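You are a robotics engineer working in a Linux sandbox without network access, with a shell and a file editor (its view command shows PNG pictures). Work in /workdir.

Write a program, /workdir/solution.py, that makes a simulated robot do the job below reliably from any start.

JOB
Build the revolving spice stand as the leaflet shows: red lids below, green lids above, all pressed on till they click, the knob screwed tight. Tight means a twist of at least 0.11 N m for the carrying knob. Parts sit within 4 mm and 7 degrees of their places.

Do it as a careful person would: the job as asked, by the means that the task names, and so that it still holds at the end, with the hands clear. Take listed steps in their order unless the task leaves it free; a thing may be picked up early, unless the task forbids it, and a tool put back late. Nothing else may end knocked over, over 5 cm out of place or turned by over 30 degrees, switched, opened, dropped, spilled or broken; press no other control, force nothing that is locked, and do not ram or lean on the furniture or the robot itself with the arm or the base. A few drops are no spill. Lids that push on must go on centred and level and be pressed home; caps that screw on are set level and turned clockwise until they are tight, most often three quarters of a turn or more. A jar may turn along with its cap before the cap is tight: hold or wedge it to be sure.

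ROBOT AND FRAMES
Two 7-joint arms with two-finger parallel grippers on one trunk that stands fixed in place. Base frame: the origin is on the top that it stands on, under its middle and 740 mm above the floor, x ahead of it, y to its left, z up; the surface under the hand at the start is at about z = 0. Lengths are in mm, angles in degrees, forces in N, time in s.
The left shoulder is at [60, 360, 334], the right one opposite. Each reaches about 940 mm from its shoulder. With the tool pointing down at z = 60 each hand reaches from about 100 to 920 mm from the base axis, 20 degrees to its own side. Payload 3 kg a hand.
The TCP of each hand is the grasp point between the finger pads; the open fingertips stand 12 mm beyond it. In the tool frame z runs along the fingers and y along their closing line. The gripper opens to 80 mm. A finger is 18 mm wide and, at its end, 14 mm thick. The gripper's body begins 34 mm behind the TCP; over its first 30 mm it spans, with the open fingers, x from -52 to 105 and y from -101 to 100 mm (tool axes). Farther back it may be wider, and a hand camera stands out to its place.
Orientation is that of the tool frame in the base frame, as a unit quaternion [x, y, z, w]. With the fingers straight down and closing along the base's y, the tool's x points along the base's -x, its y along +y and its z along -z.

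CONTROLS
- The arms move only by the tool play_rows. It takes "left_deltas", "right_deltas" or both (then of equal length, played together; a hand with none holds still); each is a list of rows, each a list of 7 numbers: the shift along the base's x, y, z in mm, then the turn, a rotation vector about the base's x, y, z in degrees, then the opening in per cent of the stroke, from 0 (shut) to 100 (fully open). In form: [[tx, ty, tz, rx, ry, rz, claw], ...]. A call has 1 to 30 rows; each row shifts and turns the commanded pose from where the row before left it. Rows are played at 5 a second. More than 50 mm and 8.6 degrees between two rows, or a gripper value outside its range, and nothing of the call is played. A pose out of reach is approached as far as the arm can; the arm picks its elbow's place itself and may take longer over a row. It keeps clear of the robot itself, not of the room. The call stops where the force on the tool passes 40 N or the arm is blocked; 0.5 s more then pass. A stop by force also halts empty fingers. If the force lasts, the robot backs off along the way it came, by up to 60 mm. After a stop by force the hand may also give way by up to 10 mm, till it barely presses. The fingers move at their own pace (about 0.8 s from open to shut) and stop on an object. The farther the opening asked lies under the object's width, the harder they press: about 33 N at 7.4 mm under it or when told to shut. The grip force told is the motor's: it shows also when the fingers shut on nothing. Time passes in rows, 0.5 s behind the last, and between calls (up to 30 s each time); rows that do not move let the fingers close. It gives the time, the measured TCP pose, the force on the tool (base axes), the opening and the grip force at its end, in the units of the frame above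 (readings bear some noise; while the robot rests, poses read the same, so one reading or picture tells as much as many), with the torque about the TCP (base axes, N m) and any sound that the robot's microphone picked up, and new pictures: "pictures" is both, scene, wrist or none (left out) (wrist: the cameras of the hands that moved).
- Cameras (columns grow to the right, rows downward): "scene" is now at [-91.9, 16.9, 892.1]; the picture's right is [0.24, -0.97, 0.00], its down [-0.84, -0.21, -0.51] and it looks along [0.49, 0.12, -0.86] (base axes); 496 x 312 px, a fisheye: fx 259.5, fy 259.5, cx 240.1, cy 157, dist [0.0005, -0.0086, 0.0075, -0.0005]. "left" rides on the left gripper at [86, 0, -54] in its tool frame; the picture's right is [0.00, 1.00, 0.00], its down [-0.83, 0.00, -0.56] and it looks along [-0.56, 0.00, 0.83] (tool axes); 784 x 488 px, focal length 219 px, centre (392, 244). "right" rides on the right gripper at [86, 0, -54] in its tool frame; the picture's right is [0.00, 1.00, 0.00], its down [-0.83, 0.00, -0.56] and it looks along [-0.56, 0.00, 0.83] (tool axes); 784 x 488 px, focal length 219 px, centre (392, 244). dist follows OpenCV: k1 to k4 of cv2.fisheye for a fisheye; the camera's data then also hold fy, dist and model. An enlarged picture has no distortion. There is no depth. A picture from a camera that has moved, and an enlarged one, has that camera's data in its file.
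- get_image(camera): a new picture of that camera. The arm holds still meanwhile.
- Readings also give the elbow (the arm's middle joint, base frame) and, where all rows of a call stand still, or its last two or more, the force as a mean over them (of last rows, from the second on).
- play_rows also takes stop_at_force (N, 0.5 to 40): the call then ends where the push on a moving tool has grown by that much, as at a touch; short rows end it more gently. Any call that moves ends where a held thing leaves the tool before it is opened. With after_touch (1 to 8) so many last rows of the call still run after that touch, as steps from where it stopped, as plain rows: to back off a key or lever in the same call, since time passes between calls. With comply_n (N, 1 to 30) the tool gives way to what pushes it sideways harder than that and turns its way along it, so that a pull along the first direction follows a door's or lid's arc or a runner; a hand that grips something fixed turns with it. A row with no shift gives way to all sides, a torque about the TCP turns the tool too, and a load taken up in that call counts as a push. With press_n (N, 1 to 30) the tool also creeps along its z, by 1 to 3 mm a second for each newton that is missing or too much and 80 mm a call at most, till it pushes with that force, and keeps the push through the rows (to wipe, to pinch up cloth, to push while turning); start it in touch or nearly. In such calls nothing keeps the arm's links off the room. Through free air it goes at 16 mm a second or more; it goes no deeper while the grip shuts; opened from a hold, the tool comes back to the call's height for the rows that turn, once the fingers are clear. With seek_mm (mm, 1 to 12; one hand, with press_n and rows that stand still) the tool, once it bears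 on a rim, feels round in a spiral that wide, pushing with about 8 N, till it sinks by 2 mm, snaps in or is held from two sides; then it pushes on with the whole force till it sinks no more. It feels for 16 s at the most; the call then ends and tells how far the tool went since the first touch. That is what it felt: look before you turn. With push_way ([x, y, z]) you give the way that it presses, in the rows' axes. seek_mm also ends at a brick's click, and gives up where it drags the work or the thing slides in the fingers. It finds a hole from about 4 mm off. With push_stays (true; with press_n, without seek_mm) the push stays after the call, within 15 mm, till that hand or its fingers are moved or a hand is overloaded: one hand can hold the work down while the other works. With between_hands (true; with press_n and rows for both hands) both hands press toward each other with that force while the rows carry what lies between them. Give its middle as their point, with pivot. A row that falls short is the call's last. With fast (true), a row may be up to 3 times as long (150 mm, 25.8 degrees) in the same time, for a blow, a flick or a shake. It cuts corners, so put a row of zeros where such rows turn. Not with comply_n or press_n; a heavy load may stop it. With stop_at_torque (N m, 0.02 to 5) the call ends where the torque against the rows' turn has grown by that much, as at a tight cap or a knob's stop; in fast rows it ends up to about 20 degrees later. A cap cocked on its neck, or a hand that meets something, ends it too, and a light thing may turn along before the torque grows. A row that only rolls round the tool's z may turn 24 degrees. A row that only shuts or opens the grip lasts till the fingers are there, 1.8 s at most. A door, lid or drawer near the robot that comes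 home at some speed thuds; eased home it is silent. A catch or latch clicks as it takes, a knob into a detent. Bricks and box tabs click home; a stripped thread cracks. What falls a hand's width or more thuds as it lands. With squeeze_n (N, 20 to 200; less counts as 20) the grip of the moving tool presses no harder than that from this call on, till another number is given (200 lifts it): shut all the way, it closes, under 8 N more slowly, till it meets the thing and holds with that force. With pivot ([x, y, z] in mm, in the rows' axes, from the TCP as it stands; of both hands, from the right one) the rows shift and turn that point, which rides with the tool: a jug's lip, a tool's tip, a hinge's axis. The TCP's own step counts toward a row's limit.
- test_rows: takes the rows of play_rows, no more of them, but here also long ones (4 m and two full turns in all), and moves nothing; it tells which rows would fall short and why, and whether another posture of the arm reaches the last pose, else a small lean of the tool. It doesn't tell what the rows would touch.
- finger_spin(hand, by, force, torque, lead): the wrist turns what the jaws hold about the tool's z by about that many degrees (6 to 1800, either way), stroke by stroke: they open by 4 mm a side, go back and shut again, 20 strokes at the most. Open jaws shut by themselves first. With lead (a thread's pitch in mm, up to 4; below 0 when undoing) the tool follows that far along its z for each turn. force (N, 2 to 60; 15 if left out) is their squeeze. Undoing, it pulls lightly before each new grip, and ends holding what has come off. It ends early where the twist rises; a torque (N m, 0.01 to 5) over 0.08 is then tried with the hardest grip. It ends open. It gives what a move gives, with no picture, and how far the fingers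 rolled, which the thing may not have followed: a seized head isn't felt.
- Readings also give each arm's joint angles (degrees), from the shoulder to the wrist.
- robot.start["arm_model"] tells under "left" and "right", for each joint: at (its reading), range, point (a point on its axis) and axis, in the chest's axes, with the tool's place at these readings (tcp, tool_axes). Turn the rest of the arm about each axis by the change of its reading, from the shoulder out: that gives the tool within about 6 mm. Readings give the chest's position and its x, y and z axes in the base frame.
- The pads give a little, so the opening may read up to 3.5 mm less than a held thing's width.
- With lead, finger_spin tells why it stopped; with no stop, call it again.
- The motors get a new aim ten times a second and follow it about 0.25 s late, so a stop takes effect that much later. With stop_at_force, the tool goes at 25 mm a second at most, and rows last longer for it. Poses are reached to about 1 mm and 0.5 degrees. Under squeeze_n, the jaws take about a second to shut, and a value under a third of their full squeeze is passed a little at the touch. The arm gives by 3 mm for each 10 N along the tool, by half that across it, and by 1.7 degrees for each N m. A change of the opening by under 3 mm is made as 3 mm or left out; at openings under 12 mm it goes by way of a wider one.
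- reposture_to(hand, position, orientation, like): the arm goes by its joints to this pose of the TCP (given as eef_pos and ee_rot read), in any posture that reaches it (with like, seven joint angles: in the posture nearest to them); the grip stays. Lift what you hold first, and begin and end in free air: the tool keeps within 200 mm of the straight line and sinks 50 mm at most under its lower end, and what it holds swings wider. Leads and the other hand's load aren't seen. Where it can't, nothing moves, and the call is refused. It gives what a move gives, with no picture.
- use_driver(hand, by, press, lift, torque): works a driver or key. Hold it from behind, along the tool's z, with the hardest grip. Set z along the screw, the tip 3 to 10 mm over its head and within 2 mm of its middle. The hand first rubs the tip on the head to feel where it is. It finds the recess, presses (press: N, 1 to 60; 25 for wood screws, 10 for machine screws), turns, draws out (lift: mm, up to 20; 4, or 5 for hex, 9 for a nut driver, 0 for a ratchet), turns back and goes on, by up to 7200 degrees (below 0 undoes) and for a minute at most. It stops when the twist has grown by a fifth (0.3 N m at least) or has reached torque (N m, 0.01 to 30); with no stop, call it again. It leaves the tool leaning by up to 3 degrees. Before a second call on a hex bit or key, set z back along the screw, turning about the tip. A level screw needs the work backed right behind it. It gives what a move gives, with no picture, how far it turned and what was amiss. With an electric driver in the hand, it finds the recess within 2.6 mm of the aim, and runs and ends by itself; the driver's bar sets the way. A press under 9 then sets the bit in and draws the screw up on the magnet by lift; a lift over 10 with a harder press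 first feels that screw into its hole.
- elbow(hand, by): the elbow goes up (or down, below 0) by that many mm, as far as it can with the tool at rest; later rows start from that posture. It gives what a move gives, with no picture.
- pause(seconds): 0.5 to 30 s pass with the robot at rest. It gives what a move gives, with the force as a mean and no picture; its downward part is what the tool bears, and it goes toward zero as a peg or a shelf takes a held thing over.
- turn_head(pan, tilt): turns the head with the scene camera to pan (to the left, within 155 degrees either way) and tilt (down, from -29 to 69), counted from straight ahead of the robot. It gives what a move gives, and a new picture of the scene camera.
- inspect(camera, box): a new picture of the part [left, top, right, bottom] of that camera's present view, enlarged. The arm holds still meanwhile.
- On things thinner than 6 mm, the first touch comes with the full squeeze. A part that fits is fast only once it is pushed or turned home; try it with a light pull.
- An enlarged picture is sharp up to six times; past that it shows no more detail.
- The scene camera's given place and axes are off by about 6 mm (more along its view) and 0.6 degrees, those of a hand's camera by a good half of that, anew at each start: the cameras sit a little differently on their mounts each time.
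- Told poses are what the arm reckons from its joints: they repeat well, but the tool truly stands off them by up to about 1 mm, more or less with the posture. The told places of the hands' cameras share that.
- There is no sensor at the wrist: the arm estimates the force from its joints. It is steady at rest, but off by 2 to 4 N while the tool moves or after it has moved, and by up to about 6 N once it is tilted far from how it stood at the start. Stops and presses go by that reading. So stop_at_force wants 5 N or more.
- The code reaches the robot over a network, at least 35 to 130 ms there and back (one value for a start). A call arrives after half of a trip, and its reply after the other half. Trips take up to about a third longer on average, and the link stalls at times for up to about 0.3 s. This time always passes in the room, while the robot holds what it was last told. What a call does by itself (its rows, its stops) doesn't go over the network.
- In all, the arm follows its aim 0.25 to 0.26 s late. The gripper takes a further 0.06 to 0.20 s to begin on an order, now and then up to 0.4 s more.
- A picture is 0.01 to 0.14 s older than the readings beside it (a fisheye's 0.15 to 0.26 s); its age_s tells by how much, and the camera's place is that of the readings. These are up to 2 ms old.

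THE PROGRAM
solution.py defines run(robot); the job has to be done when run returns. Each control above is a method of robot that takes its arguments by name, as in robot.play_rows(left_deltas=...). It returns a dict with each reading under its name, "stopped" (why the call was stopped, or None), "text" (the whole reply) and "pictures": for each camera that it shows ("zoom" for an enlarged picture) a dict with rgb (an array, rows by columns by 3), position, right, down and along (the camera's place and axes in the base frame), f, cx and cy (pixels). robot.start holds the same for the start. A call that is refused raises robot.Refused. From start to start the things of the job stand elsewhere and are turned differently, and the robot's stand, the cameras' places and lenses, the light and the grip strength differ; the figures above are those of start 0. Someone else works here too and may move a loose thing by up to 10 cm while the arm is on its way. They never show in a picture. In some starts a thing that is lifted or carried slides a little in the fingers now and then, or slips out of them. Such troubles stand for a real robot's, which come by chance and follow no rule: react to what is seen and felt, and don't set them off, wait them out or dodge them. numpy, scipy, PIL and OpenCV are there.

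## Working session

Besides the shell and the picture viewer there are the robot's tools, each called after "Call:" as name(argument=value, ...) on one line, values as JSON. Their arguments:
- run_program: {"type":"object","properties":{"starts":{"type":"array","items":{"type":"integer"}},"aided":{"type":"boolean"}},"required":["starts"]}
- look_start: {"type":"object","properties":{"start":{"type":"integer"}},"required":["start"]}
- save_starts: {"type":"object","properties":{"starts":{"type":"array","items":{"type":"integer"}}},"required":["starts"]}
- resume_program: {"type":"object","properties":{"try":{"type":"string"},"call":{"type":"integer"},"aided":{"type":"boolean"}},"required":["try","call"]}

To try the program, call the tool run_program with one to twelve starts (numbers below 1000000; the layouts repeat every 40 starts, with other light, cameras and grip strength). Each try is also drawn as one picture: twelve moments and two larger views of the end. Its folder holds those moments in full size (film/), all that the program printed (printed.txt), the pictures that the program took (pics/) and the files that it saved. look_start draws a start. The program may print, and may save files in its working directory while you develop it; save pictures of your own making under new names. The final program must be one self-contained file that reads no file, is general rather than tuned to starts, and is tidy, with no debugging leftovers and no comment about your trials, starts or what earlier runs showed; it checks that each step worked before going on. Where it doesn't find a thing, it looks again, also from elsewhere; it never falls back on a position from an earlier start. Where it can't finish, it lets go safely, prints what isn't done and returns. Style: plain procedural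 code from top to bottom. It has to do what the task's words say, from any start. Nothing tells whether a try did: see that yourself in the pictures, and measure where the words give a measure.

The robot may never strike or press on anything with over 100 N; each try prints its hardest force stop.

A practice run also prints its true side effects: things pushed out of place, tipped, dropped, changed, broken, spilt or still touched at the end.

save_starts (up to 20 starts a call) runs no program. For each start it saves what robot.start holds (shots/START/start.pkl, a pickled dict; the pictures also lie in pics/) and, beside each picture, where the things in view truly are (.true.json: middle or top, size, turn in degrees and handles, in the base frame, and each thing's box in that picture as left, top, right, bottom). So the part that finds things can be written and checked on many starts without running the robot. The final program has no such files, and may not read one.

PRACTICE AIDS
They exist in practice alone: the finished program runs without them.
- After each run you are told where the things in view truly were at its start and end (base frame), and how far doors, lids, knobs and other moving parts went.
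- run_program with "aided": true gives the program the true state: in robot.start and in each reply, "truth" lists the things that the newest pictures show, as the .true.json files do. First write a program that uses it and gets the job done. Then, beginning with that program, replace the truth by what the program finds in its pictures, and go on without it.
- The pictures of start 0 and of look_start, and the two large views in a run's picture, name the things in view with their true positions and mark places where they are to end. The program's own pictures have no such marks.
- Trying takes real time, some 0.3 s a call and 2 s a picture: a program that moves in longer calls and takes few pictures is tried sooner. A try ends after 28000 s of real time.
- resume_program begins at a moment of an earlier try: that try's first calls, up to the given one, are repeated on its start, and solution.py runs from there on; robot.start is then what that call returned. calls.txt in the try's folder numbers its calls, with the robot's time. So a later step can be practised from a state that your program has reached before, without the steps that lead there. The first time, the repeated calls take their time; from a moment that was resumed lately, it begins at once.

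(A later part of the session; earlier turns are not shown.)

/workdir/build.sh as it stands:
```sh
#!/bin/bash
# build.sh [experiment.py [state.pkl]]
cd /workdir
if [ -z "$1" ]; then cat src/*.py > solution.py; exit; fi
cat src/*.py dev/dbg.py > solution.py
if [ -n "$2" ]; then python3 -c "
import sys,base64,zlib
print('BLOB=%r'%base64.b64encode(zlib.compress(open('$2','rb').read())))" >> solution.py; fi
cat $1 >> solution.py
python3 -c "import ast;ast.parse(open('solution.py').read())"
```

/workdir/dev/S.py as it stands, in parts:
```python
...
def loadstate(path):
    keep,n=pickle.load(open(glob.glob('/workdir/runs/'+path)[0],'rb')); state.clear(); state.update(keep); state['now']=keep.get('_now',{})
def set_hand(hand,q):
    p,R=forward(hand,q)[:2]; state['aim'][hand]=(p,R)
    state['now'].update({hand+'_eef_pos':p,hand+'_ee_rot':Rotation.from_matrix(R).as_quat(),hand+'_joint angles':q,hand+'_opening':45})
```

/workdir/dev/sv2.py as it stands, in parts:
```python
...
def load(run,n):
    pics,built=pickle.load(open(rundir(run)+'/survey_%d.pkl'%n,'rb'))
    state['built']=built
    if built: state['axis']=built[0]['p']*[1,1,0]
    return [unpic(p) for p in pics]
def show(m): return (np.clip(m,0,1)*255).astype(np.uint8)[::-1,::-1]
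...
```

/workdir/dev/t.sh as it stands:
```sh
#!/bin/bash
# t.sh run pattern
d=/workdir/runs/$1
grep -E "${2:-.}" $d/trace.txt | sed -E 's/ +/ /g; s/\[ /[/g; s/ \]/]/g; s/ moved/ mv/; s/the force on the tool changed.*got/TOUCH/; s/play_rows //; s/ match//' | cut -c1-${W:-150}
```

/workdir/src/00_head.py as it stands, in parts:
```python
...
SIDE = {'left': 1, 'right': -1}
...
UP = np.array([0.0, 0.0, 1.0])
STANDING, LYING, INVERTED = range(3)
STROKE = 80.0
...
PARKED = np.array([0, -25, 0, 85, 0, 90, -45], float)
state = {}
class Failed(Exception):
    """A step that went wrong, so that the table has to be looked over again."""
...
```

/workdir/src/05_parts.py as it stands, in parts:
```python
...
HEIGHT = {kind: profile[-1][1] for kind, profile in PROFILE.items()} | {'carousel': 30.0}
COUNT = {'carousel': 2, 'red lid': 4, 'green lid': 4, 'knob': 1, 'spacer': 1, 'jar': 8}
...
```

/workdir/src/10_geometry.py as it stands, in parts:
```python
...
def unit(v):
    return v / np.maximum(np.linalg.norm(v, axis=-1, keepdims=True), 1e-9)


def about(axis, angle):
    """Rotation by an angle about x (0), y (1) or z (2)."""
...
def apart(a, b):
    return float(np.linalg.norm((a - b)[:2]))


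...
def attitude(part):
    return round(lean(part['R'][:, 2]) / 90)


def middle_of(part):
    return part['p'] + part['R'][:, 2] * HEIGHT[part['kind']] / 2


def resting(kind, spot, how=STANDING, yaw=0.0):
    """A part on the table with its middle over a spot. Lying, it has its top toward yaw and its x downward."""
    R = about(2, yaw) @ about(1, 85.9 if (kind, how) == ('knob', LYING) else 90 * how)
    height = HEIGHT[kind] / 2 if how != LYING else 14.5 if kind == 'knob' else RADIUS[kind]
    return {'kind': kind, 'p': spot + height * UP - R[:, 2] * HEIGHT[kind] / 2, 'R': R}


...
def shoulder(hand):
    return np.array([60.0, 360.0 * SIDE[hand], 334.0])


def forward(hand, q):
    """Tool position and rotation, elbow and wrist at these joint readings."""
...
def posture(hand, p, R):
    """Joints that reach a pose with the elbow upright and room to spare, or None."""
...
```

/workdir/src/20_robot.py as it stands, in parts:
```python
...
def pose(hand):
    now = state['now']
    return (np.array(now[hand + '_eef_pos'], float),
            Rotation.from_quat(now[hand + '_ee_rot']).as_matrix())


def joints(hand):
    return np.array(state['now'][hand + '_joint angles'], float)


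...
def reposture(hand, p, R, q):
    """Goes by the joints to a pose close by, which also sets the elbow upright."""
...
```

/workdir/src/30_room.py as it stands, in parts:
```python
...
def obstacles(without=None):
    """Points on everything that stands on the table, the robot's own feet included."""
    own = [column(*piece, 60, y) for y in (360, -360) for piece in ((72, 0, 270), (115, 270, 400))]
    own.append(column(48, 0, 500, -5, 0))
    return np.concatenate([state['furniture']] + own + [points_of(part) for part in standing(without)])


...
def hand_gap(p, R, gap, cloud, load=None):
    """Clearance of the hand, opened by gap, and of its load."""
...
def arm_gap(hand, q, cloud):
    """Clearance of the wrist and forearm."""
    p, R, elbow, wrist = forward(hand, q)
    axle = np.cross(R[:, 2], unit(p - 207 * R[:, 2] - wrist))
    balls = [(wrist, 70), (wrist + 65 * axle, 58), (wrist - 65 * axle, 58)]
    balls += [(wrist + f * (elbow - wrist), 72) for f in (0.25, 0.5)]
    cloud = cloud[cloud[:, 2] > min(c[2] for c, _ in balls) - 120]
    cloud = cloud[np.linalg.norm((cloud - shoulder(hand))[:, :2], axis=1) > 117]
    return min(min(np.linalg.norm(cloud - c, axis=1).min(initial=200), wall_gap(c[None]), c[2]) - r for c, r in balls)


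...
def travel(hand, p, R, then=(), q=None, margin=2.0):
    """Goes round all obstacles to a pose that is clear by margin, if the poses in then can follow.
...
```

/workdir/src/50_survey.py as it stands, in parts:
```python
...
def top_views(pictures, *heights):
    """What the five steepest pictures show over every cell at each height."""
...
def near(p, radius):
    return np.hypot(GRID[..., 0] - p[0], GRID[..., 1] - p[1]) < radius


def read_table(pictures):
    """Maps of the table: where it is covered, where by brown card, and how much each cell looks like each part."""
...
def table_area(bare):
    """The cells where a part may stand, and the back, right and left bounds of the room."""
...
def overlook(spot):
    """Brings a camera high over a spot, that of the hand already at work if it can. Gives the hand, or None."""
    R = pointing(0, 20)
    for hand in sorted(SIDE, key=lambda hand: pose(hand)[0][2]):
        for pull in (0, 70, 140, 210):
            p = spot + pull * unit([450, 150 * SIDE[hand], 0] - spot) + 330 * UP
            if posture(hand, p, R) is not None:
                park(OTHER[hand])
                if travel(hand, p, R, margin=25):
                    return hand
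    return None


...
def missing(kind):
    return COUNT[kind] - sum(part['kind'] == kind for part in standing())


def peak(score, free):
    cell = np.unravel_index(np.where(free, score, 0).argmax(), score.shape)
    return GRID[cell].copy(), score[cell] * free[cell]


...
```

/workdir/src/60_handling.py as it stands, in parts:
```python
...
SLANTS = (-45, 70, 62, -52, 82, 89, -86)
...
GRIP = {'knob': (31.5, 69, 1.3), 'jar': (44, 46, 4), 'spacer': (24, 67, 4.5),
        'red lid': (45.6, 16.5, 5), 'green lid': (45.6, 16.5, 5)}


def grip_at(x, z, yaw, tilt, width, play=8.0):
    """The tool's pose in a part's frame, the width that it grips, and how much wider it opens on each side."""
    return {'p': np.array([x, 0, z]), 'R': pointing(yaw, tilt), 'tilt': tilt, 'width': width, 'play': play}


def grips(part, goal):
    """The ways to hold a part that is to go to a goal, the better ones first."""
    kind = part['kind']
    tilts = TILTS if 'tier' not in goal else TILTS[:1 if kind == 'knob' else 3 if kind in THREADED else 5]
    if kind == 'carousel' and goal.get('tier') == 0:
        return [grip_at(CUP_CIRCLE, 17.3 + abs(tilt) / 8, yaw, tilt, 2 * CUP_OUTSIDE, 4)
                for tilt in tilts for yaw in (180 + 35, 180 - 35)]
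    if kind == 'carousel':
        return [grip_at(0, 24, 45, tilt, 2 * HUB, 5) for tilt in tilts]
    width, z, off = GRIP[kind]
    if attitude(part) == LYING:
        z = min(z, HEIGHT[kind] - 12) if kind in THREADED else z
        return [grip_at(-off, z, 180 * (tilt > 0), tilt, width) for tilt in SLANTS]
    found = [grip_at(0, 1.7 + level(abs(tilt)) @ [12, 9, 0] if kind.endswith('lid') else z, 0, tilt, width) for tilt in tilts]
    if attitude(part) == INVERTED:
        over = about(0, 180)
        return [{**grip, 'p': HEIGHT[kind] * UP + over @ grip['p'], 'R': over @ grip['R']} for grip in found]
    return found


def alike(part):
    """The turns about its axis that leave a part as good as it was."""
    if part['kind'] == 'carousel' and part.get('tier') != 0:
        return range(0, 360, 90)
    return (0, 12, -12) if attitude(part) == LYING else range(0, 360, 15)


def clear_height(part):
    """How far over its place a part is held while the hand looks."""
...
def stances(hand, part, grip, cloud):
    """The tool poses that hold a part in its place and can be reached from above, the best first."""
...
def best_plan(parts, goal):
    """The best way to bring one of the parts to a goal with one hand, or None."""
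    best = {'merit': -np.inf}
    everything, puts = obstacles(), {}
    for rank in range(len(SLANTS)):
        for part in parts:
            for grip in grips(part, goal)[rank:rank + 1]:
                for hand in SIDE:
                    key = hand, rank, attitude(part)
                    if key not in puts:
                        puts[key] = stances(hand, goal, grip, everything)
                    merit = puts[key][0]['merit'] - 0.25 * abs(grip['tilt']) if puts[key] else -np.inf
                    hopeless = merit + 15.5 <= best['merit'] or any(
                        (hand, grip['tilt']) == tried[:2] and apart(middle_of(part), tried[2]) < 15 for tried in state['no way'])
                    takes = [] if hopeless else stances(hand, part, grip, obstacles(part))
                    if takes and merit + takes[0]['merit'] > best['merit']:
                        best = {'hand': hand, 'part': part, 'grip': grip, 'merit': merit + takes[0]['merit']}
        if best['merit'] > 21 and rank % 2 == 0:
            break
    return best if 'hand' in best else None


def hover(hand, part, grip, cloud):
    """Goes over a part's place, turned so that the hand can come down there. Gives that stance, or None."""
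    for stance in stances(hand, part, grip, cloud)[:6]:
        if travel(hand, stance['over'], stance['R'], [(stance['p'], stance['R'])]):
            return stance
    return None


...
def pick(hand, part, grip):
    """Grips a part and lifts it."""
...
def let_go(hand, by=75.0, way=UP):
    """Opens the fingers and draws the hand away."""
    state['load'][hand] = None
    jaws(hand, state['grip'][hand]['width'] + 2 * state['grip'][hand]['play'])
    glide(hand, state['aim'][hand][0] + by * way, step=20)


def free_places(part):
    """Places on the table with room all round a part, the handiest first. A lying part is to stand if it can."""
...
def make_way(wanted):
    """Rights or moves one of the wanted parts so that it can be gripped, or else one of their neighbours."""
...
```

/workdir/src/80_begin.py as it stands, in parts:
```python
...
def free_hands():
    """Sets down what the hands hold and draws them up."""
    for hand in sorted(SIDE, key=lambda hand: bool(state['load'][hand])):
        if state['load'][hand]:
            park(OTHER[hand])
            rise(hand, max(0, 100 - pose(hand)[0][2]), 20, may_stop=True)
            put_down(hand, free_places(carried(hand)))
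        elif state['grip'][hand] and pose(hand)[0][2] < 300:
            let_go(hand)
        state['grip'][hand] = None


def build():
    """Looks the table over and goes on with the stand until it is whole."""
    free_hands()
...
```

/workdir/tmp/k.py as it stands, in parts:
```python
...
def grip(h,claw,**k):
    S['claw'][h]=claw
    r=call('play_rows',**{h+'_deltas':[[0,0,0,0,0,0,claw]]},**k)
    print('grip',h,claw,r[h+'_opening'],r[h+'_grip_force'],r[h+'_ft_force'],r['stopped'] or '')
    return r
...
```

```bash
cd /workdir && W=230 dev/t.sh 034_start7 'PICK|FAILED|blocked|survey|reposture' | head -50; cat runs/034_start7/printed.txt | tail -3 | cut -c1-200
```

```text
[47 t=40] survey 10 walls [819. -528. 838.] axis [396. 165.] n 3 
[173 t=194] survey 10 walls [819. -525. 838.] axis [396. 174.] n 20 kno 180 56L 0.54; jar 69 94 0.64
[173 t=194] PICK red lid left [365.01 -31.2 -0.07] tilt 0 cpu 16
[202 t=243] PICK jar left [550.63 98.41 0.2] tilt 0 cpu 17
[223 t=272] PICK spacer left [540.43 189.32 0.17] tilt 0 cpu 18
[241 t=295] FAILED upset on purpose
[317 t=384] right {} p [291.6, -215.5, 333.7] F [-1.1, -0.1, -0.2] T [0.03, -0.31, -0.11] open 79.9 | the right forearm leant on something, up to 50 N / hardest press of base, trunk or arm so far: 37 N / stops so far: 1 / stopped 
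[317 t=384] FAILED the right hand stopped short: stopped in row 12 (right hand): the arm was blocked (forearm on something outside); the commanded pose is now the measured one
[320 t=390] reposture_to right {} p [472.8, -360.4, 783.5] F [1.1, -0.1, -1.3] T [-0.14, 0.08, 0.03] open 79.9 | hardest press of base, trunk or arm so far: 37 N / stops so far: 1
[329 t=398] reposture_to left {} p [587.6, 238.6, 369.8] F [0.7, -0.2, -1.3] T [0.11, 0.18, 0.05] open 79.9 | hardest press of base, trunk or arm so far: 37 N / stops so far: 1
[336 t=403] reposture_to left {} p [297.0, 68.3, 370.1] F [0.3, -0.2, -1.3] T [0.0, 0.14, 0.08] open 79.9 | hardest press of base, trunk or arm so far: 37 N / stops so far: 1
[340 t=410] reposture_to left {} p [472.2, 359.9, 783.5] F [1.0, -1.1, -0.8] T [0.24, -0.02, 0.23] open 79.9 | hardest press of base, trunk or arm so far: 37 N / stops so far: 1
[346 t=415] reposture_to right {} p [587.2, -91.5, 370.4] F [-1.1, -0.7, 0.0] T [0.07, -0.3, 0.16] open 79.9 | hardest press of base, trunk or arm so far: 37 N / stops so far: 1
[356 t=426] reposture_to right {} p [475.6, 219.9, 330.4] F [-0.1, 0.2, 0.5] T [0.0, -0.07, 0.03] open 79.9 | hardest press of base, trunk or arm so far: 37 N / stops so far: 1
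[363 t=433] reposture_to right {} p [264.2, 188.6, 329.9] F [-1.1, -0.3, 1.4] T [-0.23, -0.4, 0.03] open 79.9 | hardest press of base, trunk or arm so far: 37 N / stops so far: 1
[370 t=442] reposture_to right {} p [472.3, -360.6, 783.6] F [0.5, -1.3, -2.4] T [-0.04, -0.07, 0.07] open 79.9 | hardest press of base, trunk or arm so far: 37 N / stops so far: 1
[373 t=446] reposture_to left {} p [485.7, 534.4, 330.1] F [0.1, 0.0, -1.2] T [0.07, 0.09, 0.11] open 79.9 | hardest press of base, trunk or arm so far: 37 N / stops so far: 1
[379 t=454] reposture_to right {} p [383.4, -215.9, 329.5] F [-1.8, -0.5, -0.9] T [0.07, -0.27, -0.07] open 79.9 | hardest press of base, trunk or arm so far: 37 N / stops so far: 1
[386 t=461] reposture_to right {} p [249.2, 221.9, 330.0] F [-0.9, 1.7, 0.2] T [-0.32, -0.23, 0.14] open 79.9 | hardest press of base, trunk or arm so far: 37 N / stops so far: 1
[392 t=468] right {} p [291.9, -230.6, 331.5] F [-1.4, 0.9, -1.2] T [-0.28, -0.28, 0.0] open 79.9 | the right forearm leant on something, up to 40 N / hardest press of base, trunk or arm so far: 37 N / stops so far: 2 / stopped in
[392 t=468] FAILED the right hand stopped short: stopped in row 12 (right hand): the arm was blocked; the commanded pose is now the measured one
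[395 t=474] reposture_to right {} p [472.3, -359.5, 783.3] F [0.6, 0.1, -1.5] T [-0.18, -0.09, 0.06] open 79.9 | hardest press of base, trunk or arm so far: 37 N / stops so far: 2
[407 t=483] reposture_to left {} p [624.6, 69.5, 370.1] F [-0.2, -0.5, -1.2] T [0.03, 0.07, 0.12] open 79.9 | hardest press of base, trunk or arm so far: 37 N / stops so far: 2
[414 t=492] reposture_to left {} p [471.8, 360.0, 784.0] F [0.2, -2.3, -1.1] T [0.15, -0.05, 0.3] open 79.9 | hardest press of base, trunk or arm so far: 37 N / stops so far: 2
[420 t=498] reposture_to right {} p [625.0, -69.9, 370.3] F [-0.5, -0.4, -0.4] T [-0.1, -0.24, -0.01] open 79.9 | hardest press of base, trunk or arm so far: 37 N / stops so far: 2
[430 t=506] reposture_to right {} p [476.0, 219.7, 329.7] F [-0.3, -0.9, 0.1] T [-0.07, -0.04, 0.05] open 79.9 | hardest press of base, trunk or arm so far: 37 N / stops so far: 2
[437 t=512] reposture_to right {} p [263.9, 188.9, 330.0] F [1.5, 0.1, -0.7] T [-0.09, 0.16, -0.09] open 79.9 | hardest press of base, trunk or arm so far: 37 N / stops so far: 2
[444 t=522] reposture_to right {} p [471.6, -359.7, 783.8] F [0.0, 0.6, -1.9] T [-0.24, -0.13, -0.17] open 79.9 | hardest press of base, trunk or arm so far: 37 N / stops so far: 2
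[447 t=526] reposture_to left {} p [486.0, 534.2, 330.2] F [-0.1, -0.4, -1.5] T [0.01, 0.11, 0.05] open 79.9 | hardest press of base, trunk or arm so far: 37 N / stops so far: 2
[453 t=533] reposture_to right {} p [383.6, -213.4, 329.8] F [-0.5, 1.4, 0.3] T [-0.26, -0.08, 0.03] open 79.9 | hardest press of base, trunk or arm so far: 37 N / stops so far: 2
[460 t=542] reposture_to right {} p [249.7, 222.1, 329.9] F [-0.8, 2.5, -0.1] T [-0.3, -0.06, 0.14] open 79.9 | hardest press of base, trunk or arm so far: 37 N / stops so far: 2
[466 t=549] right {} p [294.8, -230.2, 331.0] F [-0.3, -0.2, -0.1] T [0.01, 0.02, -0.05] open 79.9 | the right forearm leant on something, up to 38 N / hardest press of base, trunk or arm so far: 37 N / stops so far: 3 / stopped i
[466 t=549] FAILED the right hand stopped short: stopped in row 12 (right hand): the arm was blocked; the commanded pose is now the measured one
[468 t=550] right {} p [349.5, -242.3, 394.5] F [1.0, 0.5, 0.5] T [-0.15, -0.06, -0.22] open 79.9 | the right forearm leant on something, up to 47 N / hardest press of base, trunk or arm so far: 47 N / stops so far: 4 / stopped in
[468 t=550] FAILED the right hand stopped short: stopped in row 4 (right hand): the arm was blocked (forearm on something outside); the commanded pose is now the measured one
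[470 t=551] right {} p [381.7, -254.3, 439.6] F [-0.7, -1.1, -1.1] T [-0.07, -0.19, -0.06] open 79.9 | the right forearm leant on something, up to 60 N / hardest press of base, trunk or arm so far: 59 N / stops so far: 5 / stopped
[470 t=551] FAILED the right hand stopped short: stopped in row 3 (right hand): the arm was blocked (forearm on something outside); the commanded pose is now the measured one
[472 t=554] right {} p [408.7, -270.5, 487.7] F [0.4, 0.7, 0.7] T [-0.23, 0.11, -0.03] open 79.9 | the right forearm leant on something, up to 47 N / hardest press of base, trunk or arm so far: 59 N / stops so far: 6 / stopped in 
[472 t=554] FAILED the right hand stopped short: stopped in row 3 (right hand): the arm was blocked (forearm on something outside); the commanded pose is now the measured one
[475 t=559] reposture_to right {} p [471.9, -360.2, 783.5] F [1.4, -0.9, -1.1] T [-0.08, -0.12, 0.01] open 79.9 | hardest press of base, trunk or arm so far: 59 N / stops so far: 6
[487 t=569] reposture_to left {} p [587.5, 92.6, 370.3] F [-0.6, 0.2, -1.9] T [0.0, -0.02, 0.04] open 79.9 | hardest press of base, trunk or arm so far: 59 N / stops so far: 6
[494 t=576] reposture_to left {} p [473.2, 359.3, 783.6] F [0.3, -1.1, -1.4] T [0.17, -0.09, 0.21] open 79.9 | hardest press of base, trunk or arm so far: 59 N / stops so far: 6
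[497 t=580] reposture_to right {} p [587.2, -238.7, 370.2] F [0.1, 0.2, -0.2] T [-0.4, -0.05, -0.1] open 79.9 | hardest press of base, trunk or arm so far: 59 N / stops so far: 6
[501 t=583] reposture_to right {} p [587.6, -48.2, 370.4] F [-0.3, 0.4, -0.5] T [-0.02, -0.02, -0.03] open 79.9 | hardest press of base, trunk or arm so far: 59 N / stops so far: 6
[511 t=595] reposture_to right {} p [476.0, 220.3, 329.4] F [-0.7, 0.4, -0.2] T [-0.06, -0.12, -0.04] open 79.9 | hardest press of base, trunk or arm so far: 59 N / stops so far: 6
[518 t=601] reposture_to right {} p [263.6, 189.1, 330.1] F [-1.4, 1.4, -0.1] T [-0.17, -0.03, -0.13] open 79.9 | hardest press of base, trunk or arm so far: 59 N / stops so far: 6
[525 t=609] reposture_to right {} p [472.4, -360.0, 783.2] F [-0.7, -0.3, -1.7] T [0.08, -0.04, -0.06] open 79.9 | hardest press of base, trunk or arm so far: 59 N / stops so far: 6
[528 t=613] reposture_to left {} p [486.1, 530.4, 330.1] F [0.3, -1.0, -1.2] T [0.1, 0.13, 0.05] open 79.9 | hardest press of base, trunk or arm so far: 59 N / stops so far: 6
[534 t=622] reposture_to left {} p [384.6, -213.7, 330.0] F [-0.5, -0.5, -2.7] T [0.05, 0.2, -0.01] open 79.9 | hardest press of base, trunk or arm so far: 59 N / stops so far: 6
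[538 t=627] reposture_to left {} p [299.0, 261.0, 330.4] F [0.7, -0.9, -1.4] T [0.01, 0.27, 0.0] open 79.9 | hardest press of base, trunk or arm so far: 59 N / stops so far: 6
ODD [('spacer', 1, [227.0, -338.0, 12.0]), ('jar', 1, [306.0, -167.0, 23.0])] missing {'green lid': 1}
Looking again: no spacer is in reach.
Not done: carousel, jar, jar, jar, jar, red lid, red lid, red lid, red lid, spacer, carousel, jar, jar, jar, jar, green lid, green lid, green lid, green lid, knob.
```

View /workdir/runs/034_start7/film.png

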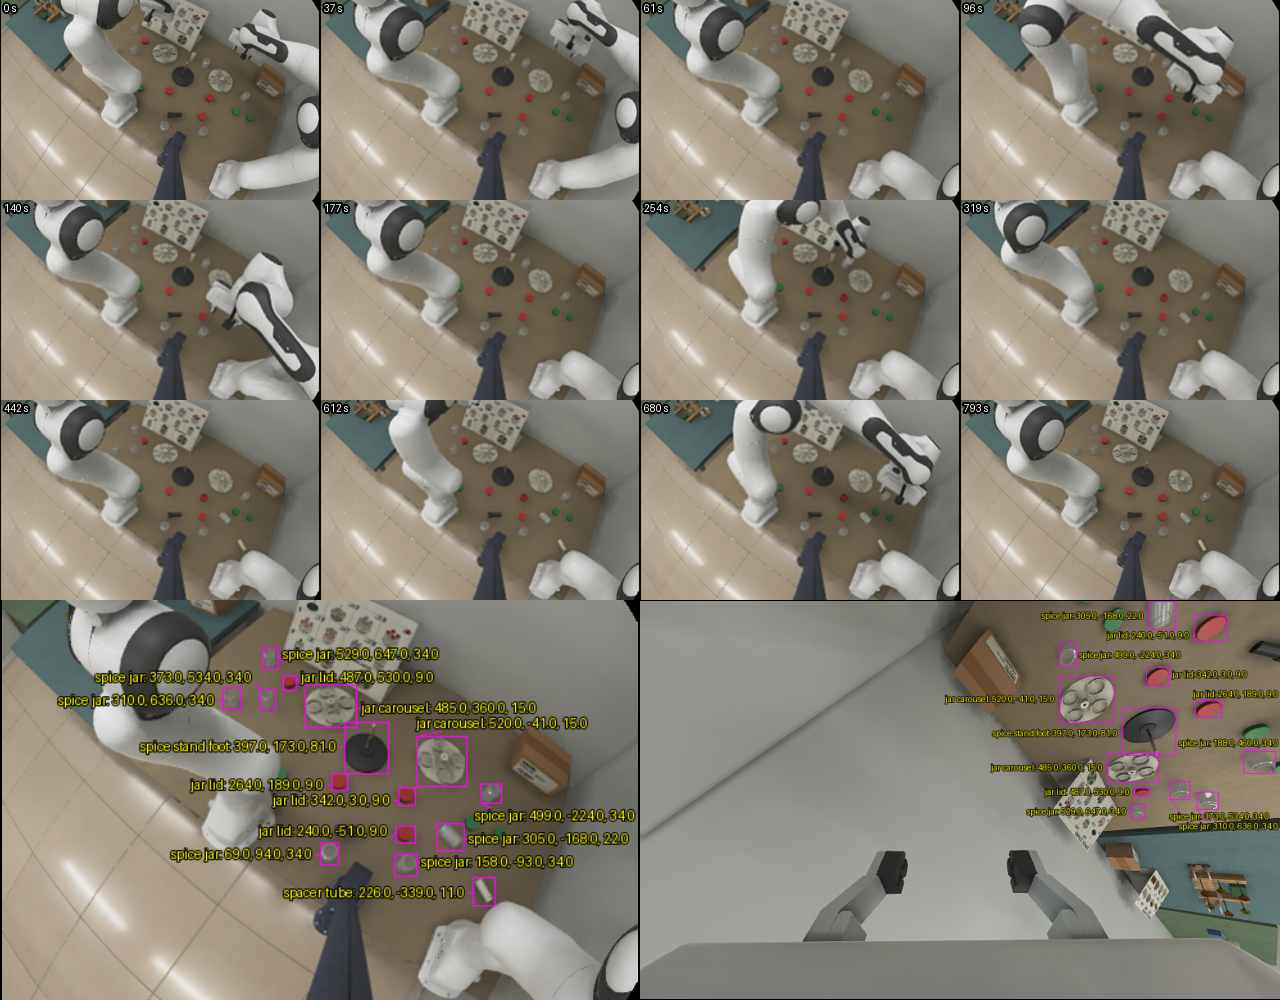

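```bash
cd /workdir && ls runs/034_start7 | grep -v fit_ | head -40 | tr '\n' ' '; sed -n '315,318p' runs/034_start7/calls.txt | cut -c1-200; cat > dev/c4.py <<'EOF'
import sys; sys.path.insert(0,'/workdir/dev')
from S import *
for n in (317,392,466,468,470,472):
    loadstate('034_start7/failed_%d.pkl'%n); print(n,state['now']['right_eef_pos'],state['now']['right_joint angles'],state['now']['right_elbow'],forward('right',np.array(state['now']['right_joint angles']))[2:])
EOF
python3 dev/c4.py
```

```text
calls.txt failed_241.pkl failed_317.pkl failed_392.pkl failed_466.pkl failed_468.pkl failed_470.pkl failed_472.pkl failed_627.pkl film film.png pics printed.txt solution.py survey_1.pkl survey_2.pkl survey_3.pkl survey_4.pkl survey_8.pkl trace.txt 315 378.9 s inspect
316 380.3 s test_rows
317 384.0 s play_rows
318 384.1 s test_rows
317 [291.6, -215.5, 333.7] [45.3, -41.2, -17.0, 152.6, -0.5, 83.6, 33.6] [-28.1, -483.2, 624.0] (array([ -27.51, -482.72,  623.73]), array([ 291.31, -264.44,  553.24]))
392 [291.9, -230.6, 331.5] [41.8, -42.4, -16.1, 153.7, -0.9, 84.2, 31.0] [-40.0, -480.0, 621.0] (array([ -39.96, -480.07,  620.8 ]), array([ 288.94, -276.8 ,  551.72]))
466 [294.8, -230.2, 331.0] [46.1, -42.5, -20.2, 153.2, -2.9, 84.2, 33.2] [-27.9, -492.0, 619.0] (array([ -27.92, -492.45,  619.29]), array([ 295.01, -279.76,  550.47]))
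468 [349.5, -242.3, 394.5] [45.9, -41.1, -22.3, 142.8, -5.5, 85.8, 25.2] [-22.0, -489.9, 622.1] (array([ -22.05, -489.66,  622.3 ]), array([ 320.76, -298.33,  610.57]))
470 [381.7, -254.3, 439.6] [45.6, -40.4, -23.2, 136.1, -7.4, 86.2, 19.3] [-19.9, -488.0, 623.9] (array([ -19.67, -487.81,  623.79]), array([ 331.05, -313.06,  650.67]))
472 [408.7, -270.5, 487.7] [41.6, -38.6, -21.6, 129.0, -7.3, 87.2, 11.5] [-21.9, -474.0, 629.1] (array([ -22.43, -473.8 ,  628.82]), array([ 336.39, -327.69,  693.28]))
```

```bash
cd /workdir && W=130 dev/t.sh 034_start7 'fit.*green' | head -9; grep -h "survey 10" runs/0[23]*/trace.txt | sed -E 's/.*walls//; s/axis.*//' | sort | uniq | awk '{print}' | tr -d '\n' | cut -c1-900; echo; cat dev/sv2.py
```

```text
[110 t=118] fit 17 green lid 0.85 p [383.78 -213.11 -0.2] mv [-0.22 -0.11 -0.2] turn [-0. -0. -0.04]
[114 t=120] fit 18 green lid 0.87 p [405.75 -314.67 -0.12] mv [0.75 0.33 -0.12] turn [0. -0. -0.04]
[118 t=126] fit 19 green lid 0.88 p [185.13 343.15 -0.2] mv [-0.87 -1.85 -0.2] turn [0. -0. -0.05]
[165 t=182] fit 37 green lid 0.00 p [537. 662. 0.] mv [9. -16. 0.] turn [0. 0. 0.]
[165 t=182] fit 38 green lid 0.12 p [532.96 646.4 22.67] mv [13.96 -31.6 0.] turn [0. -0. 168.9]
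[165 t=182] fit 39 green lid 0.27 p [538.43 645.54 22.65] mv [5.48 -0.86 -0.02] turn [-0. -0. 2.5]
[165 t=182] fit 40 green lid 0.05 p [524.02 648.16 22.66] mv [-8.94 1.76 -0.01] turn [-0. 0. -179.57]
[169 t=186] fit 41 green lid 0.00 p [307.52 648.29 0.] mv [-1.48 -17.71 0.] turn [-0. 0. -0.]
[169 t=186] fit 42 green lid 0.08 p [317.32 635.66 22.67] mv [17.32 -30.34 -0.] turn [0. 0. 179.11]
 [ 771. -801.  613.]  [ 771. -801.  631.] foot 330 -132 0.99; carousel 417 51 0.92; carousel 609 -222 0.73; red lid 468 -177 1.00; red lid 159 237 1.00; red lid 345 -465 0.99; red lid 459 -498 0.99; green lid 87 -210 1.00; green lid 492 201 1.00; green lid 348 255 1.00; green lid 501 -576 0.97; knob 318 -304L 0.89; spacer 201 -165 0.59; jar 648 -381 0.89; jar 360 -387 0.89; jar 261 -288 0.89; jar 261 159 0.89; jar 213 -366 0.88; jar 222 372 0.87; jar 207 -408 0.86; jar 282 -6 0.84 [ 771. -801.  637.] foot 330 -132 0.87; green lid 492 207 1.00; green lid 351 261 1.00; green lid 90 -207 1.00; green lid 504 -573 0.97; knob 324 -301L 0.92; jar 216 -363 0.89; jar 228 375 0.86 [ 771. -801.  664.]  [ 771. -801.  667.]  [ 771. -801.  670.]  [ 774. -801.  616.] foot 330 -132 0.87; green lid 351 261 1.00; green lid 492 207 1.00; green lid 90 -207 1.00; green lid 504 -573 0.98; knob 323 -302L 0.92;

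import sys; sys.path.insert(0,'/workdir/dev')
from S import *
def load(run,n):
    pics,built=pickle.load(open(rundir(run)+'/survey_%d.pkl'%n,'rb'))
    state['built']=built
    if built: state['axis']=built[0]['p']*[1,1,0]
    return [unpic(p) for p in pics]
def show(m): return (np.clip(m,0,1)*255).astype(np.uint8)[::-1,::-1]
if __name__=='__main__':
    ims=[]
    for a in sys.argv[1:]:
        run,n=a.split(':'); pics=load(run,int(n)); maps=read_table(pics)
        for m in (~maps['bare']*1.0,maps['scores']['jar'],maps['scores']['spacer']):
            ims.append(cv2.cvtColor(show(m),cv2.COLOR_GRAY2RGB))
    Image.fromarray(np.vstack([np.hstack(ims[i:i+3]) for i in range(0,len(ims),3)])).save('/workdir/tmp/a.png')
```

```bash
cd /workdir && cat > dev/c4.py <<'EOF'
import sys; sys.path.insert(0,'/workdir/dev')
from sv2 import *
pics=load('034_start7',1); maps=read_table(pics); free,w=table_area(maps['bare'])
im=np.dstack([show(maps['scores']['green lid']),show(~maps['bare']*0.7),show(free*0.5)])
top=top_views(pics,7)[0]; g=show(np.nan_to_num(np.nanmedian(-top[...,0],0))*2+.3)
Image.fromarray(np.hstack([im,np.dstack([g]*3)])).save('tmp/a.png')
s=maps['scores']['green lid'].copy()
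for i in range(5):
    p,h=peak(s,np.ones_like(free)); print(p,round(h,2),free[near(p,2)]); s*=~near(p,35)
EOF
python3 dev/c4.py 2>/dev/null; grep -h "survey 10" runs/0[23]*/trace.txt | sed -E 's/.*walls//; s/\].*//' | awk '{print $(NF-1)}' | sort -n | uniq -c | tr -d '\n'
```

```text
[135. 540.   0.] 1.0 [ True]
[ 384. -213.    0.] 1.0 [ True]
[ 405. -315.    0.] 1.0 [ True]
[186. 345.   0.] 1.0 [ True]
[195. -21.   0.] 0.0 [ True]
     49 -801.      1 -726.     21 -723.      6 -720.      2 -630.      5 -627.     38 -624.      1 -621.      1 -528.      1 -525.
```

View /workdir/tmp/a.png

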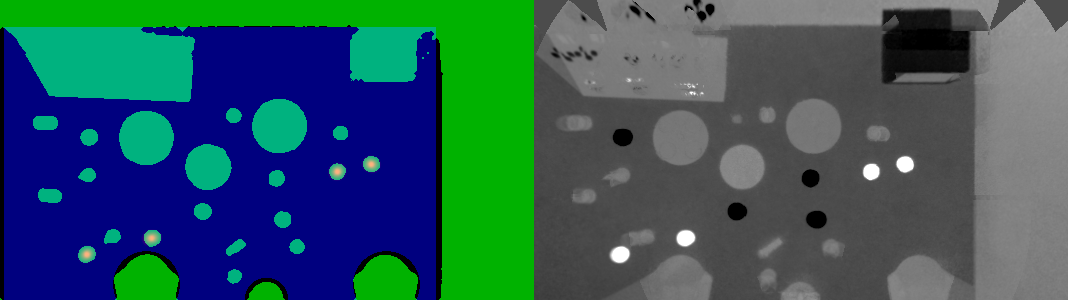

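```bash
cd /workdir && cat > dev/c4.py <<'EOF'
import sys; sys.path.insert(0,'/workdir/dev')
from S import *
import glob
def why(hand,part,grip,cloud):
    out=[]
    gap, over = grip['width'] + 2 * grip['play'], clear_height(part)
    for turn in alike(part):
        frame = part['R'] @ about(2, turn)
        p, R = part['p'] + frame @ grip['p'], frame @ grip['R']; top=p+over*UP
        ends=[posture(hand,e,R) for e in (p,top)]
        if any(q is None for q in ends): out.append('P%d%d'%tuple(q is None for q in ends)); continue
        out.append('h%d/a%d'%(min(hand_gap(a,R,gap,cloud) for a in (p,top)),min(arm_gap(hand,q,cloud) for q in ends)))
    return ' '.join(out)
if __name__=='__main__':
  for f in ('034_start7/failed_627.pkl',sorted(glob.glob('runs/034_start6/failed_*'),key=lambda s:int(s.split('_')[-1][:-4]))[1][5:]):
    loadstate(f)
    part=[p for p in state['loose'] if p['kind']=='spacer'][0]; print(middle_of(part),part['R'][:,2])
    for g in grips(part,{}):
        print(g['tilt'],[why(h,part,g,obstacles(part)) for h in SIDE])
EOF
python3 dev/c4.py
```

```text
[ 227.21 -337.76   11.95] [-0.45 -0.89  0.  ]
-45 ['P11 P11 P11', 'P11 P11 P11']
70 ['P11 P11 P11', 'P11 P11 P11']
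62 ['P11 P11 P11', 'P11 P11 P01']
-52 ['P11 P11 P11', 'P11 P11 P11']
82 ['P11 P11 P11', 'P11 P11 P01']
89 ['P11 P11 P11', 'P11 P11 P11']
-86 ['h-11/a-37 h-43/a-50 h0/a-50', 'P11 P11 P11']
[121.2  267.08  11.76] [ 0.5   0.87 -0.  ]
-45 ['P11 P11 P11', 'P11 P11 P11']
70 ['P11 P11 P11', 'h-39/a-53 h-21/a-46 h-43/a-52']
62 ['P11 P11 P11', 'h-38/a-59 h-23/a-38 h-41/a-51']
-52 ['P11 P11 P11', 'P10 h-16/a-41 P11']
82 ['P11 P11 P11', 'h-42/a-49 h-22/a-43 h-40/a-62']
89 ['P11 P11 P11', 'h-41/a-23 h-20/a-24 h-40/a-43']
-86 ['P11 P11 P11', 'h-43/a-34 h-20/a-32 h-41/a-51']
```

```bash
cd /workdir && python3 - <<'EOF'
import re
def sub(f,a,b):
    s=open('src/'+f).read(); assert s.count(a)==1,(f,a,s.count(a)); open('src/'+f,'w').write(s.replace(a,b))
sub('30_room.py','''    """Clearance of the wrist and forearm."""''','''    """Clearance of the wrist, the forearm and the elbow, which may swing out on the way."""''')
sub('30_room.py','''    balls += [(wrist + f * (elbow - wrist), 72) for f in (0.25, 0.5)]
''','''    balls += [(wrist + f * (elbow - wrist), radius) for f, radius in ((0.25, 72), (0.5, 72), (1, 100))]
''')
sub('50_survey.py','''        for pull in (0, 70, 140, 210):
            p = spot + pull * unit([450, 150 * SIDE[hand], 0] - spot) + 330 * UP
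''','''        inward, outward = unit([450, 150 * SIDE[hand], 0] - spot), unit((spot - shoulder(hand)) * [1, 1, 0])
        for shift in (0, 70 * inward, 140 * inward, 210 * inward, 140 * outward, 210 * outward, [210, 0, 0]):
            p = spot + shift + 330 * UP
''')
sub('60_handling.py','''        return [grip_at(-off, z, 180 * (tilt > 0), tilt, width) for tilt in SLANTS]
''','''        found = [grip_at(-off, z, 180 * (tilt > 0), tilt, width) for tilt in SLANTS]
        return found + [grip_by_ends(kind, tilt, roll) for tilt in (0, 30, -30) for roll in (90, -90) if kind in BY_ENDS]
''')
sub('60_handling.py','''def grips(part, goal):''','''def grip_by_ends(kind, tilt, roll):
    """A grip along the axis of a lying part."""
    R = about(2, tilt) @ about(1, 90) @ about(2, roll)
    return {'p': HEIGHT[kind] / 2 * UP - BY_ENDS[kind] * R[:, 2], 'R': R,
            'tilt': 95 + abs(tilt + 1) + roll / 180, 'width': HEIGHT[kind], 'play': (STROKE - HEIGHT[kind]) / 2}


def grips(part, goal):''')
sub('60_handling.py','''        'red lid': (45.6, 16.5, 5), 'green lid': (45.6, 16.5, 5)}
''','''        'red lid': (45.6, 16.5, 5), 'green lid': (45.6, 16.5, 5)}
BY_ENDS = {'jar': 13, 'spacer': 6}
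''')
sub('60_handling.py','for rank in range(len(SLANTS)):','for rank in range(len(SLANTS) + 6):')
sub('80_begin.py','''        state['grip'][hand] = None
''','''        state['grip'][hand] = None
        upright = posture(hand, *pose(hand))
        if upright is not None and abs(joints(hand) - upright)[2] > 8:
            reposture(hand, *pose(hand), upright)
''')
EOF
cat > dev/c5.py <<'EOF'
import sys; sys.path.insert(0,'/workdir/dev')
import S
from S import *
loadstate('034_start7/failed_627.pkl'); state['loose']=[]; state['no way']=[]
for h in SIDE: set_hand(h,PARKED); state['gap'][h]=80
cloud=obstacles()
def trav(hand,p,R,margin):
    q=posture(hand,p,R); return min(hand_gap(p,R,80,cloud),arm_gap(hand,q,cloud))>=margin
S.travel=trav; S.park=lambda h:0
print('overlook')
for x in range(780,0,-60): print('%4d'%x,''.join((overlook(np.array([x,y,0.])) or '.')[0] for y in range(780,-521,-20)))
for kind in ('jar','spacer'):
  print(kind)
  for x in range(740,0,-60):
    row=''
    for y in range(0,641,60):
        if np.hypot(x-60,y-360)<110 or np.hypot(x,y)<80: row+='   -   '; continue
        ok=''
        for yaw in range(15,360,60):
            part=resting(kind,np.array([x,y,0.]),LYING,yaw); state['loose']=[part]; state['built']=[]; state['furniture']=np.zeros((0,3))
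            c=obstacles(part); G=grips(part,{}); f=lambda G:any(stances(h,part,g,c) for g in G for h in SIDE)
            ok+='#' if f(G[:7]) else '+' if f(G[7:]) else '.'
        row+=ok+' '
    print('%4d'%x,row)
EOF
time python3 dev/c5.py
```

```text
overlook
 780 .......llllllllllllllllllllllllllllllllllllllllllrrrrrrrrrrrrrrrrr
 720 llllllllllllllllllllllllllllllllllllllllllllllllllllrrrrrrrrrrrrrr
 660 lllllllllllllllllllllllllllllllllllllllllllllllllllllllrrrrrrrrrrr
 600 lllllllllllllllllllllllllllllllllllllllllllllllllllllllllrrrrrrrrr
 540 llllllllllllllllllllllllllllllllllllllllllllllllllllllllllllrrrrrr
 480 lllllllllllllllllllllllllllllllllllllllllllllllllllllllllllllrrrrr
 420 lllllllllllllllllllllllllllllllllllllllllllllllllllllllllllllllrrr
 360 llllllllllllllllllllllllllllllllllllllllllllllllllllllllllllllllrr
 300 lllllllllllllllllllllllllllllllllllllllllllllllllllllllllllllllllr
 240 llllllllllllllllllllllllllllllllllllllllllllllllllllllllllllllllll
 180 llllllllllllllllllllllllllllllllllllllllllllllllllllllllllllllrrrr
 120 llllllllllllllllllllllllllllllllllllllllllllllllllllllllllll......
  60 llllllllllllllllllll..rllllllllllllllllllllllllllllllllll.........
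jar
 740 #+##++ #+##++ #+##++ #+##++ #+##++ #+##++ #+##++ #+##++ #+##++ #+##++ #+##++ 
 680 ###### ###### ###### ###### ###### ###### ###### ###### ###### ###### ###### 
 620 ###### ###### ###### ###### ###### ###### ###### ###### ###### ###### ###### 
 560 ###### ###### ###### ###### ###### ###### ###### ###### ###### ###### ###### 
 500 ###### ###### ###### ###### ###### ###### ###### ###### ###### ###### ###### 
 440 ###### ###### ###### ###### ###### ###### ###### ###### ###### ###### ###### 
 380 ###### ###### ###### ###### ###### ###### ###### ###### ###### ###### ###### 
 320 ###### ###### ###### ###### ###### ###### ##+### ##++## ###+## ###### ###### 
 260 ###### ###### ###### ###### ###### ##+### ##++## ##+.+# ##++## ###++# ###### 
 200 ###### ###### ###### ###### ##+### #+.++# #+..+# ##...# ##+.++ ###++# ###++# 
 140 ####+# ##+.## ##++## ##++## #+..##    -      -      -   ##.... ###+.+ ###++# 
  80 #....# #++.++ #+..+# #+..+# ......    -      -      -   ...... ###+.+ ###+++ 
  20    -      -   ...... ...... ......    -      -      -   ...... +##+.. ####++ 
spacer
 740 .+##++ .+##++ .+##++ .+##++ .+##++ .+##++ .+##++ .+##++ .+##++ .+##++ .+##++ 
 680 ###### ###### ###### ###### ###### ###### ###### ###### ###### ###### ###### 
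 620 ###### ###### ###### ###### ###### ###### ###### ###### ###### ###### ###### 
 560 ###### ###### ###### ###### ###### ###### ###### ###### ###### ###### ###### 
 500 ###### ###### ###### ###### ###### ###### ###### ###### ###### ###### ###### 
 440 ###### ###### ###### ###### ###### ###### ###### ###### ###### ###### ###### 
 380 ###### ###### ###### ###### ###### ###### ###### ###### ###### ###### ###### 
 320 ###### ###### ###### ###### ###### ###### ##+### ##++## ###+## ###### ###### 
 260 ###### ###### ###### ###### ###### ##+### ##++## ##+.+# ###++# ###++# ###### 
 200 ###### ###### ###### ###### #++### #+.+## #+..+# ##...# ##+.+# ###++# ###++# 
 140 ##+#+# ##+#+# ##++## ##++## #+..##    -      -      -   ##.... ###+.+ ###+++ 
  80 #....# #++.+# #+..+# #+..+# .....#    -      -      -   .#.... ###+.+ ####++ 
  20    -      -   #..... ...... ......    -      -      -   .##... +##+.. ####++ 
real	0m41.321s
user	0m41.415s
sys	0m0.060s
```

```bash
cd /workdir && python3 - <<'EOF'
def sub(f,a,b):
    s=open('src/'+f).read(); assert s.count(a)==1,(f,a,s.count(a)); open('src/'+f,'w').write(s.replace(a,b))
sub('50_survey.py','''        for shift in (0, 70 * inward, 140 * inward, 210 * inward, 140 * outward, 210 * outward, [210, 0, 0]):
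''','''        for shift in [far * inward for far in (0, 70, 140, 210)] + [140 * outward, 210 * outward, 300 * inward]:
''')
EOF
cat > dev/sub.py <<'EOF'
def sub(f,a,b):
    s=open('/workdir/src/'+f).read(); assert s.count(a)==1,(f,a,s.count(a)); open('/workdir/src/'+f,'w').write(s.replace(a,b))
EOF
cat > dev/e_ends.py <<'EOF'

# ---- development only: upsets a few parts, then lets the program right them
_add=add_part; _st={'done':False,'ends':{'jar','spacer'}}
_grips=grips
def grips(part,goal):
    g=_grips(part,goal)
    return g[7:] if attitude(part)==LYING and part['kind'] in _st['ends'] else g
def add_part(places):
    if not _st['done']:
        _st['done']=True
        for kind in ('jar','spacer'):
            parts=[p for p in state['loose'] if p['kind']==kind]
            part=min(parts,key=lambda p:apart(p['p'],np.array([400,0,0])))
            places=free_places(part)
            plan=best_plan([part],places[0]); hand=plan['hand']
            pick(hand,part,plan['grip'])
            hover(hand,places[0],plan['grip'],obstacles())
            p,R=state['aim'][hand]
            for s in (1,-1):
                R2=R@about(1,s*45)
                if posture(hand,p-50*UP,R2) is not None and travel(hand,p-50*UP,R2): break
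            let_go(hand)
        raise Failed('upset on purpose')
    odd=[p for p in state['loose'] if attitude(p)!=STANDING and p['kind']!='knob']
    print('ODD',[(p['kind'],attitude(p),middle_of(p).round().tolist()) for p in odd], 'missing',{k:missing(k) for k in COUNT if missing(k)})
    if not odd: raise SystemError('finished')
    _st['n']=_st.get('n',0)+1
    if _st['n']>7: raise SystemError('too many')
    make_way(odd[:1]); _st['ends'].discard(odd[0]['kind'])
EOF
./build.sh dev/e_ends.py
```

```text
(no output)
```

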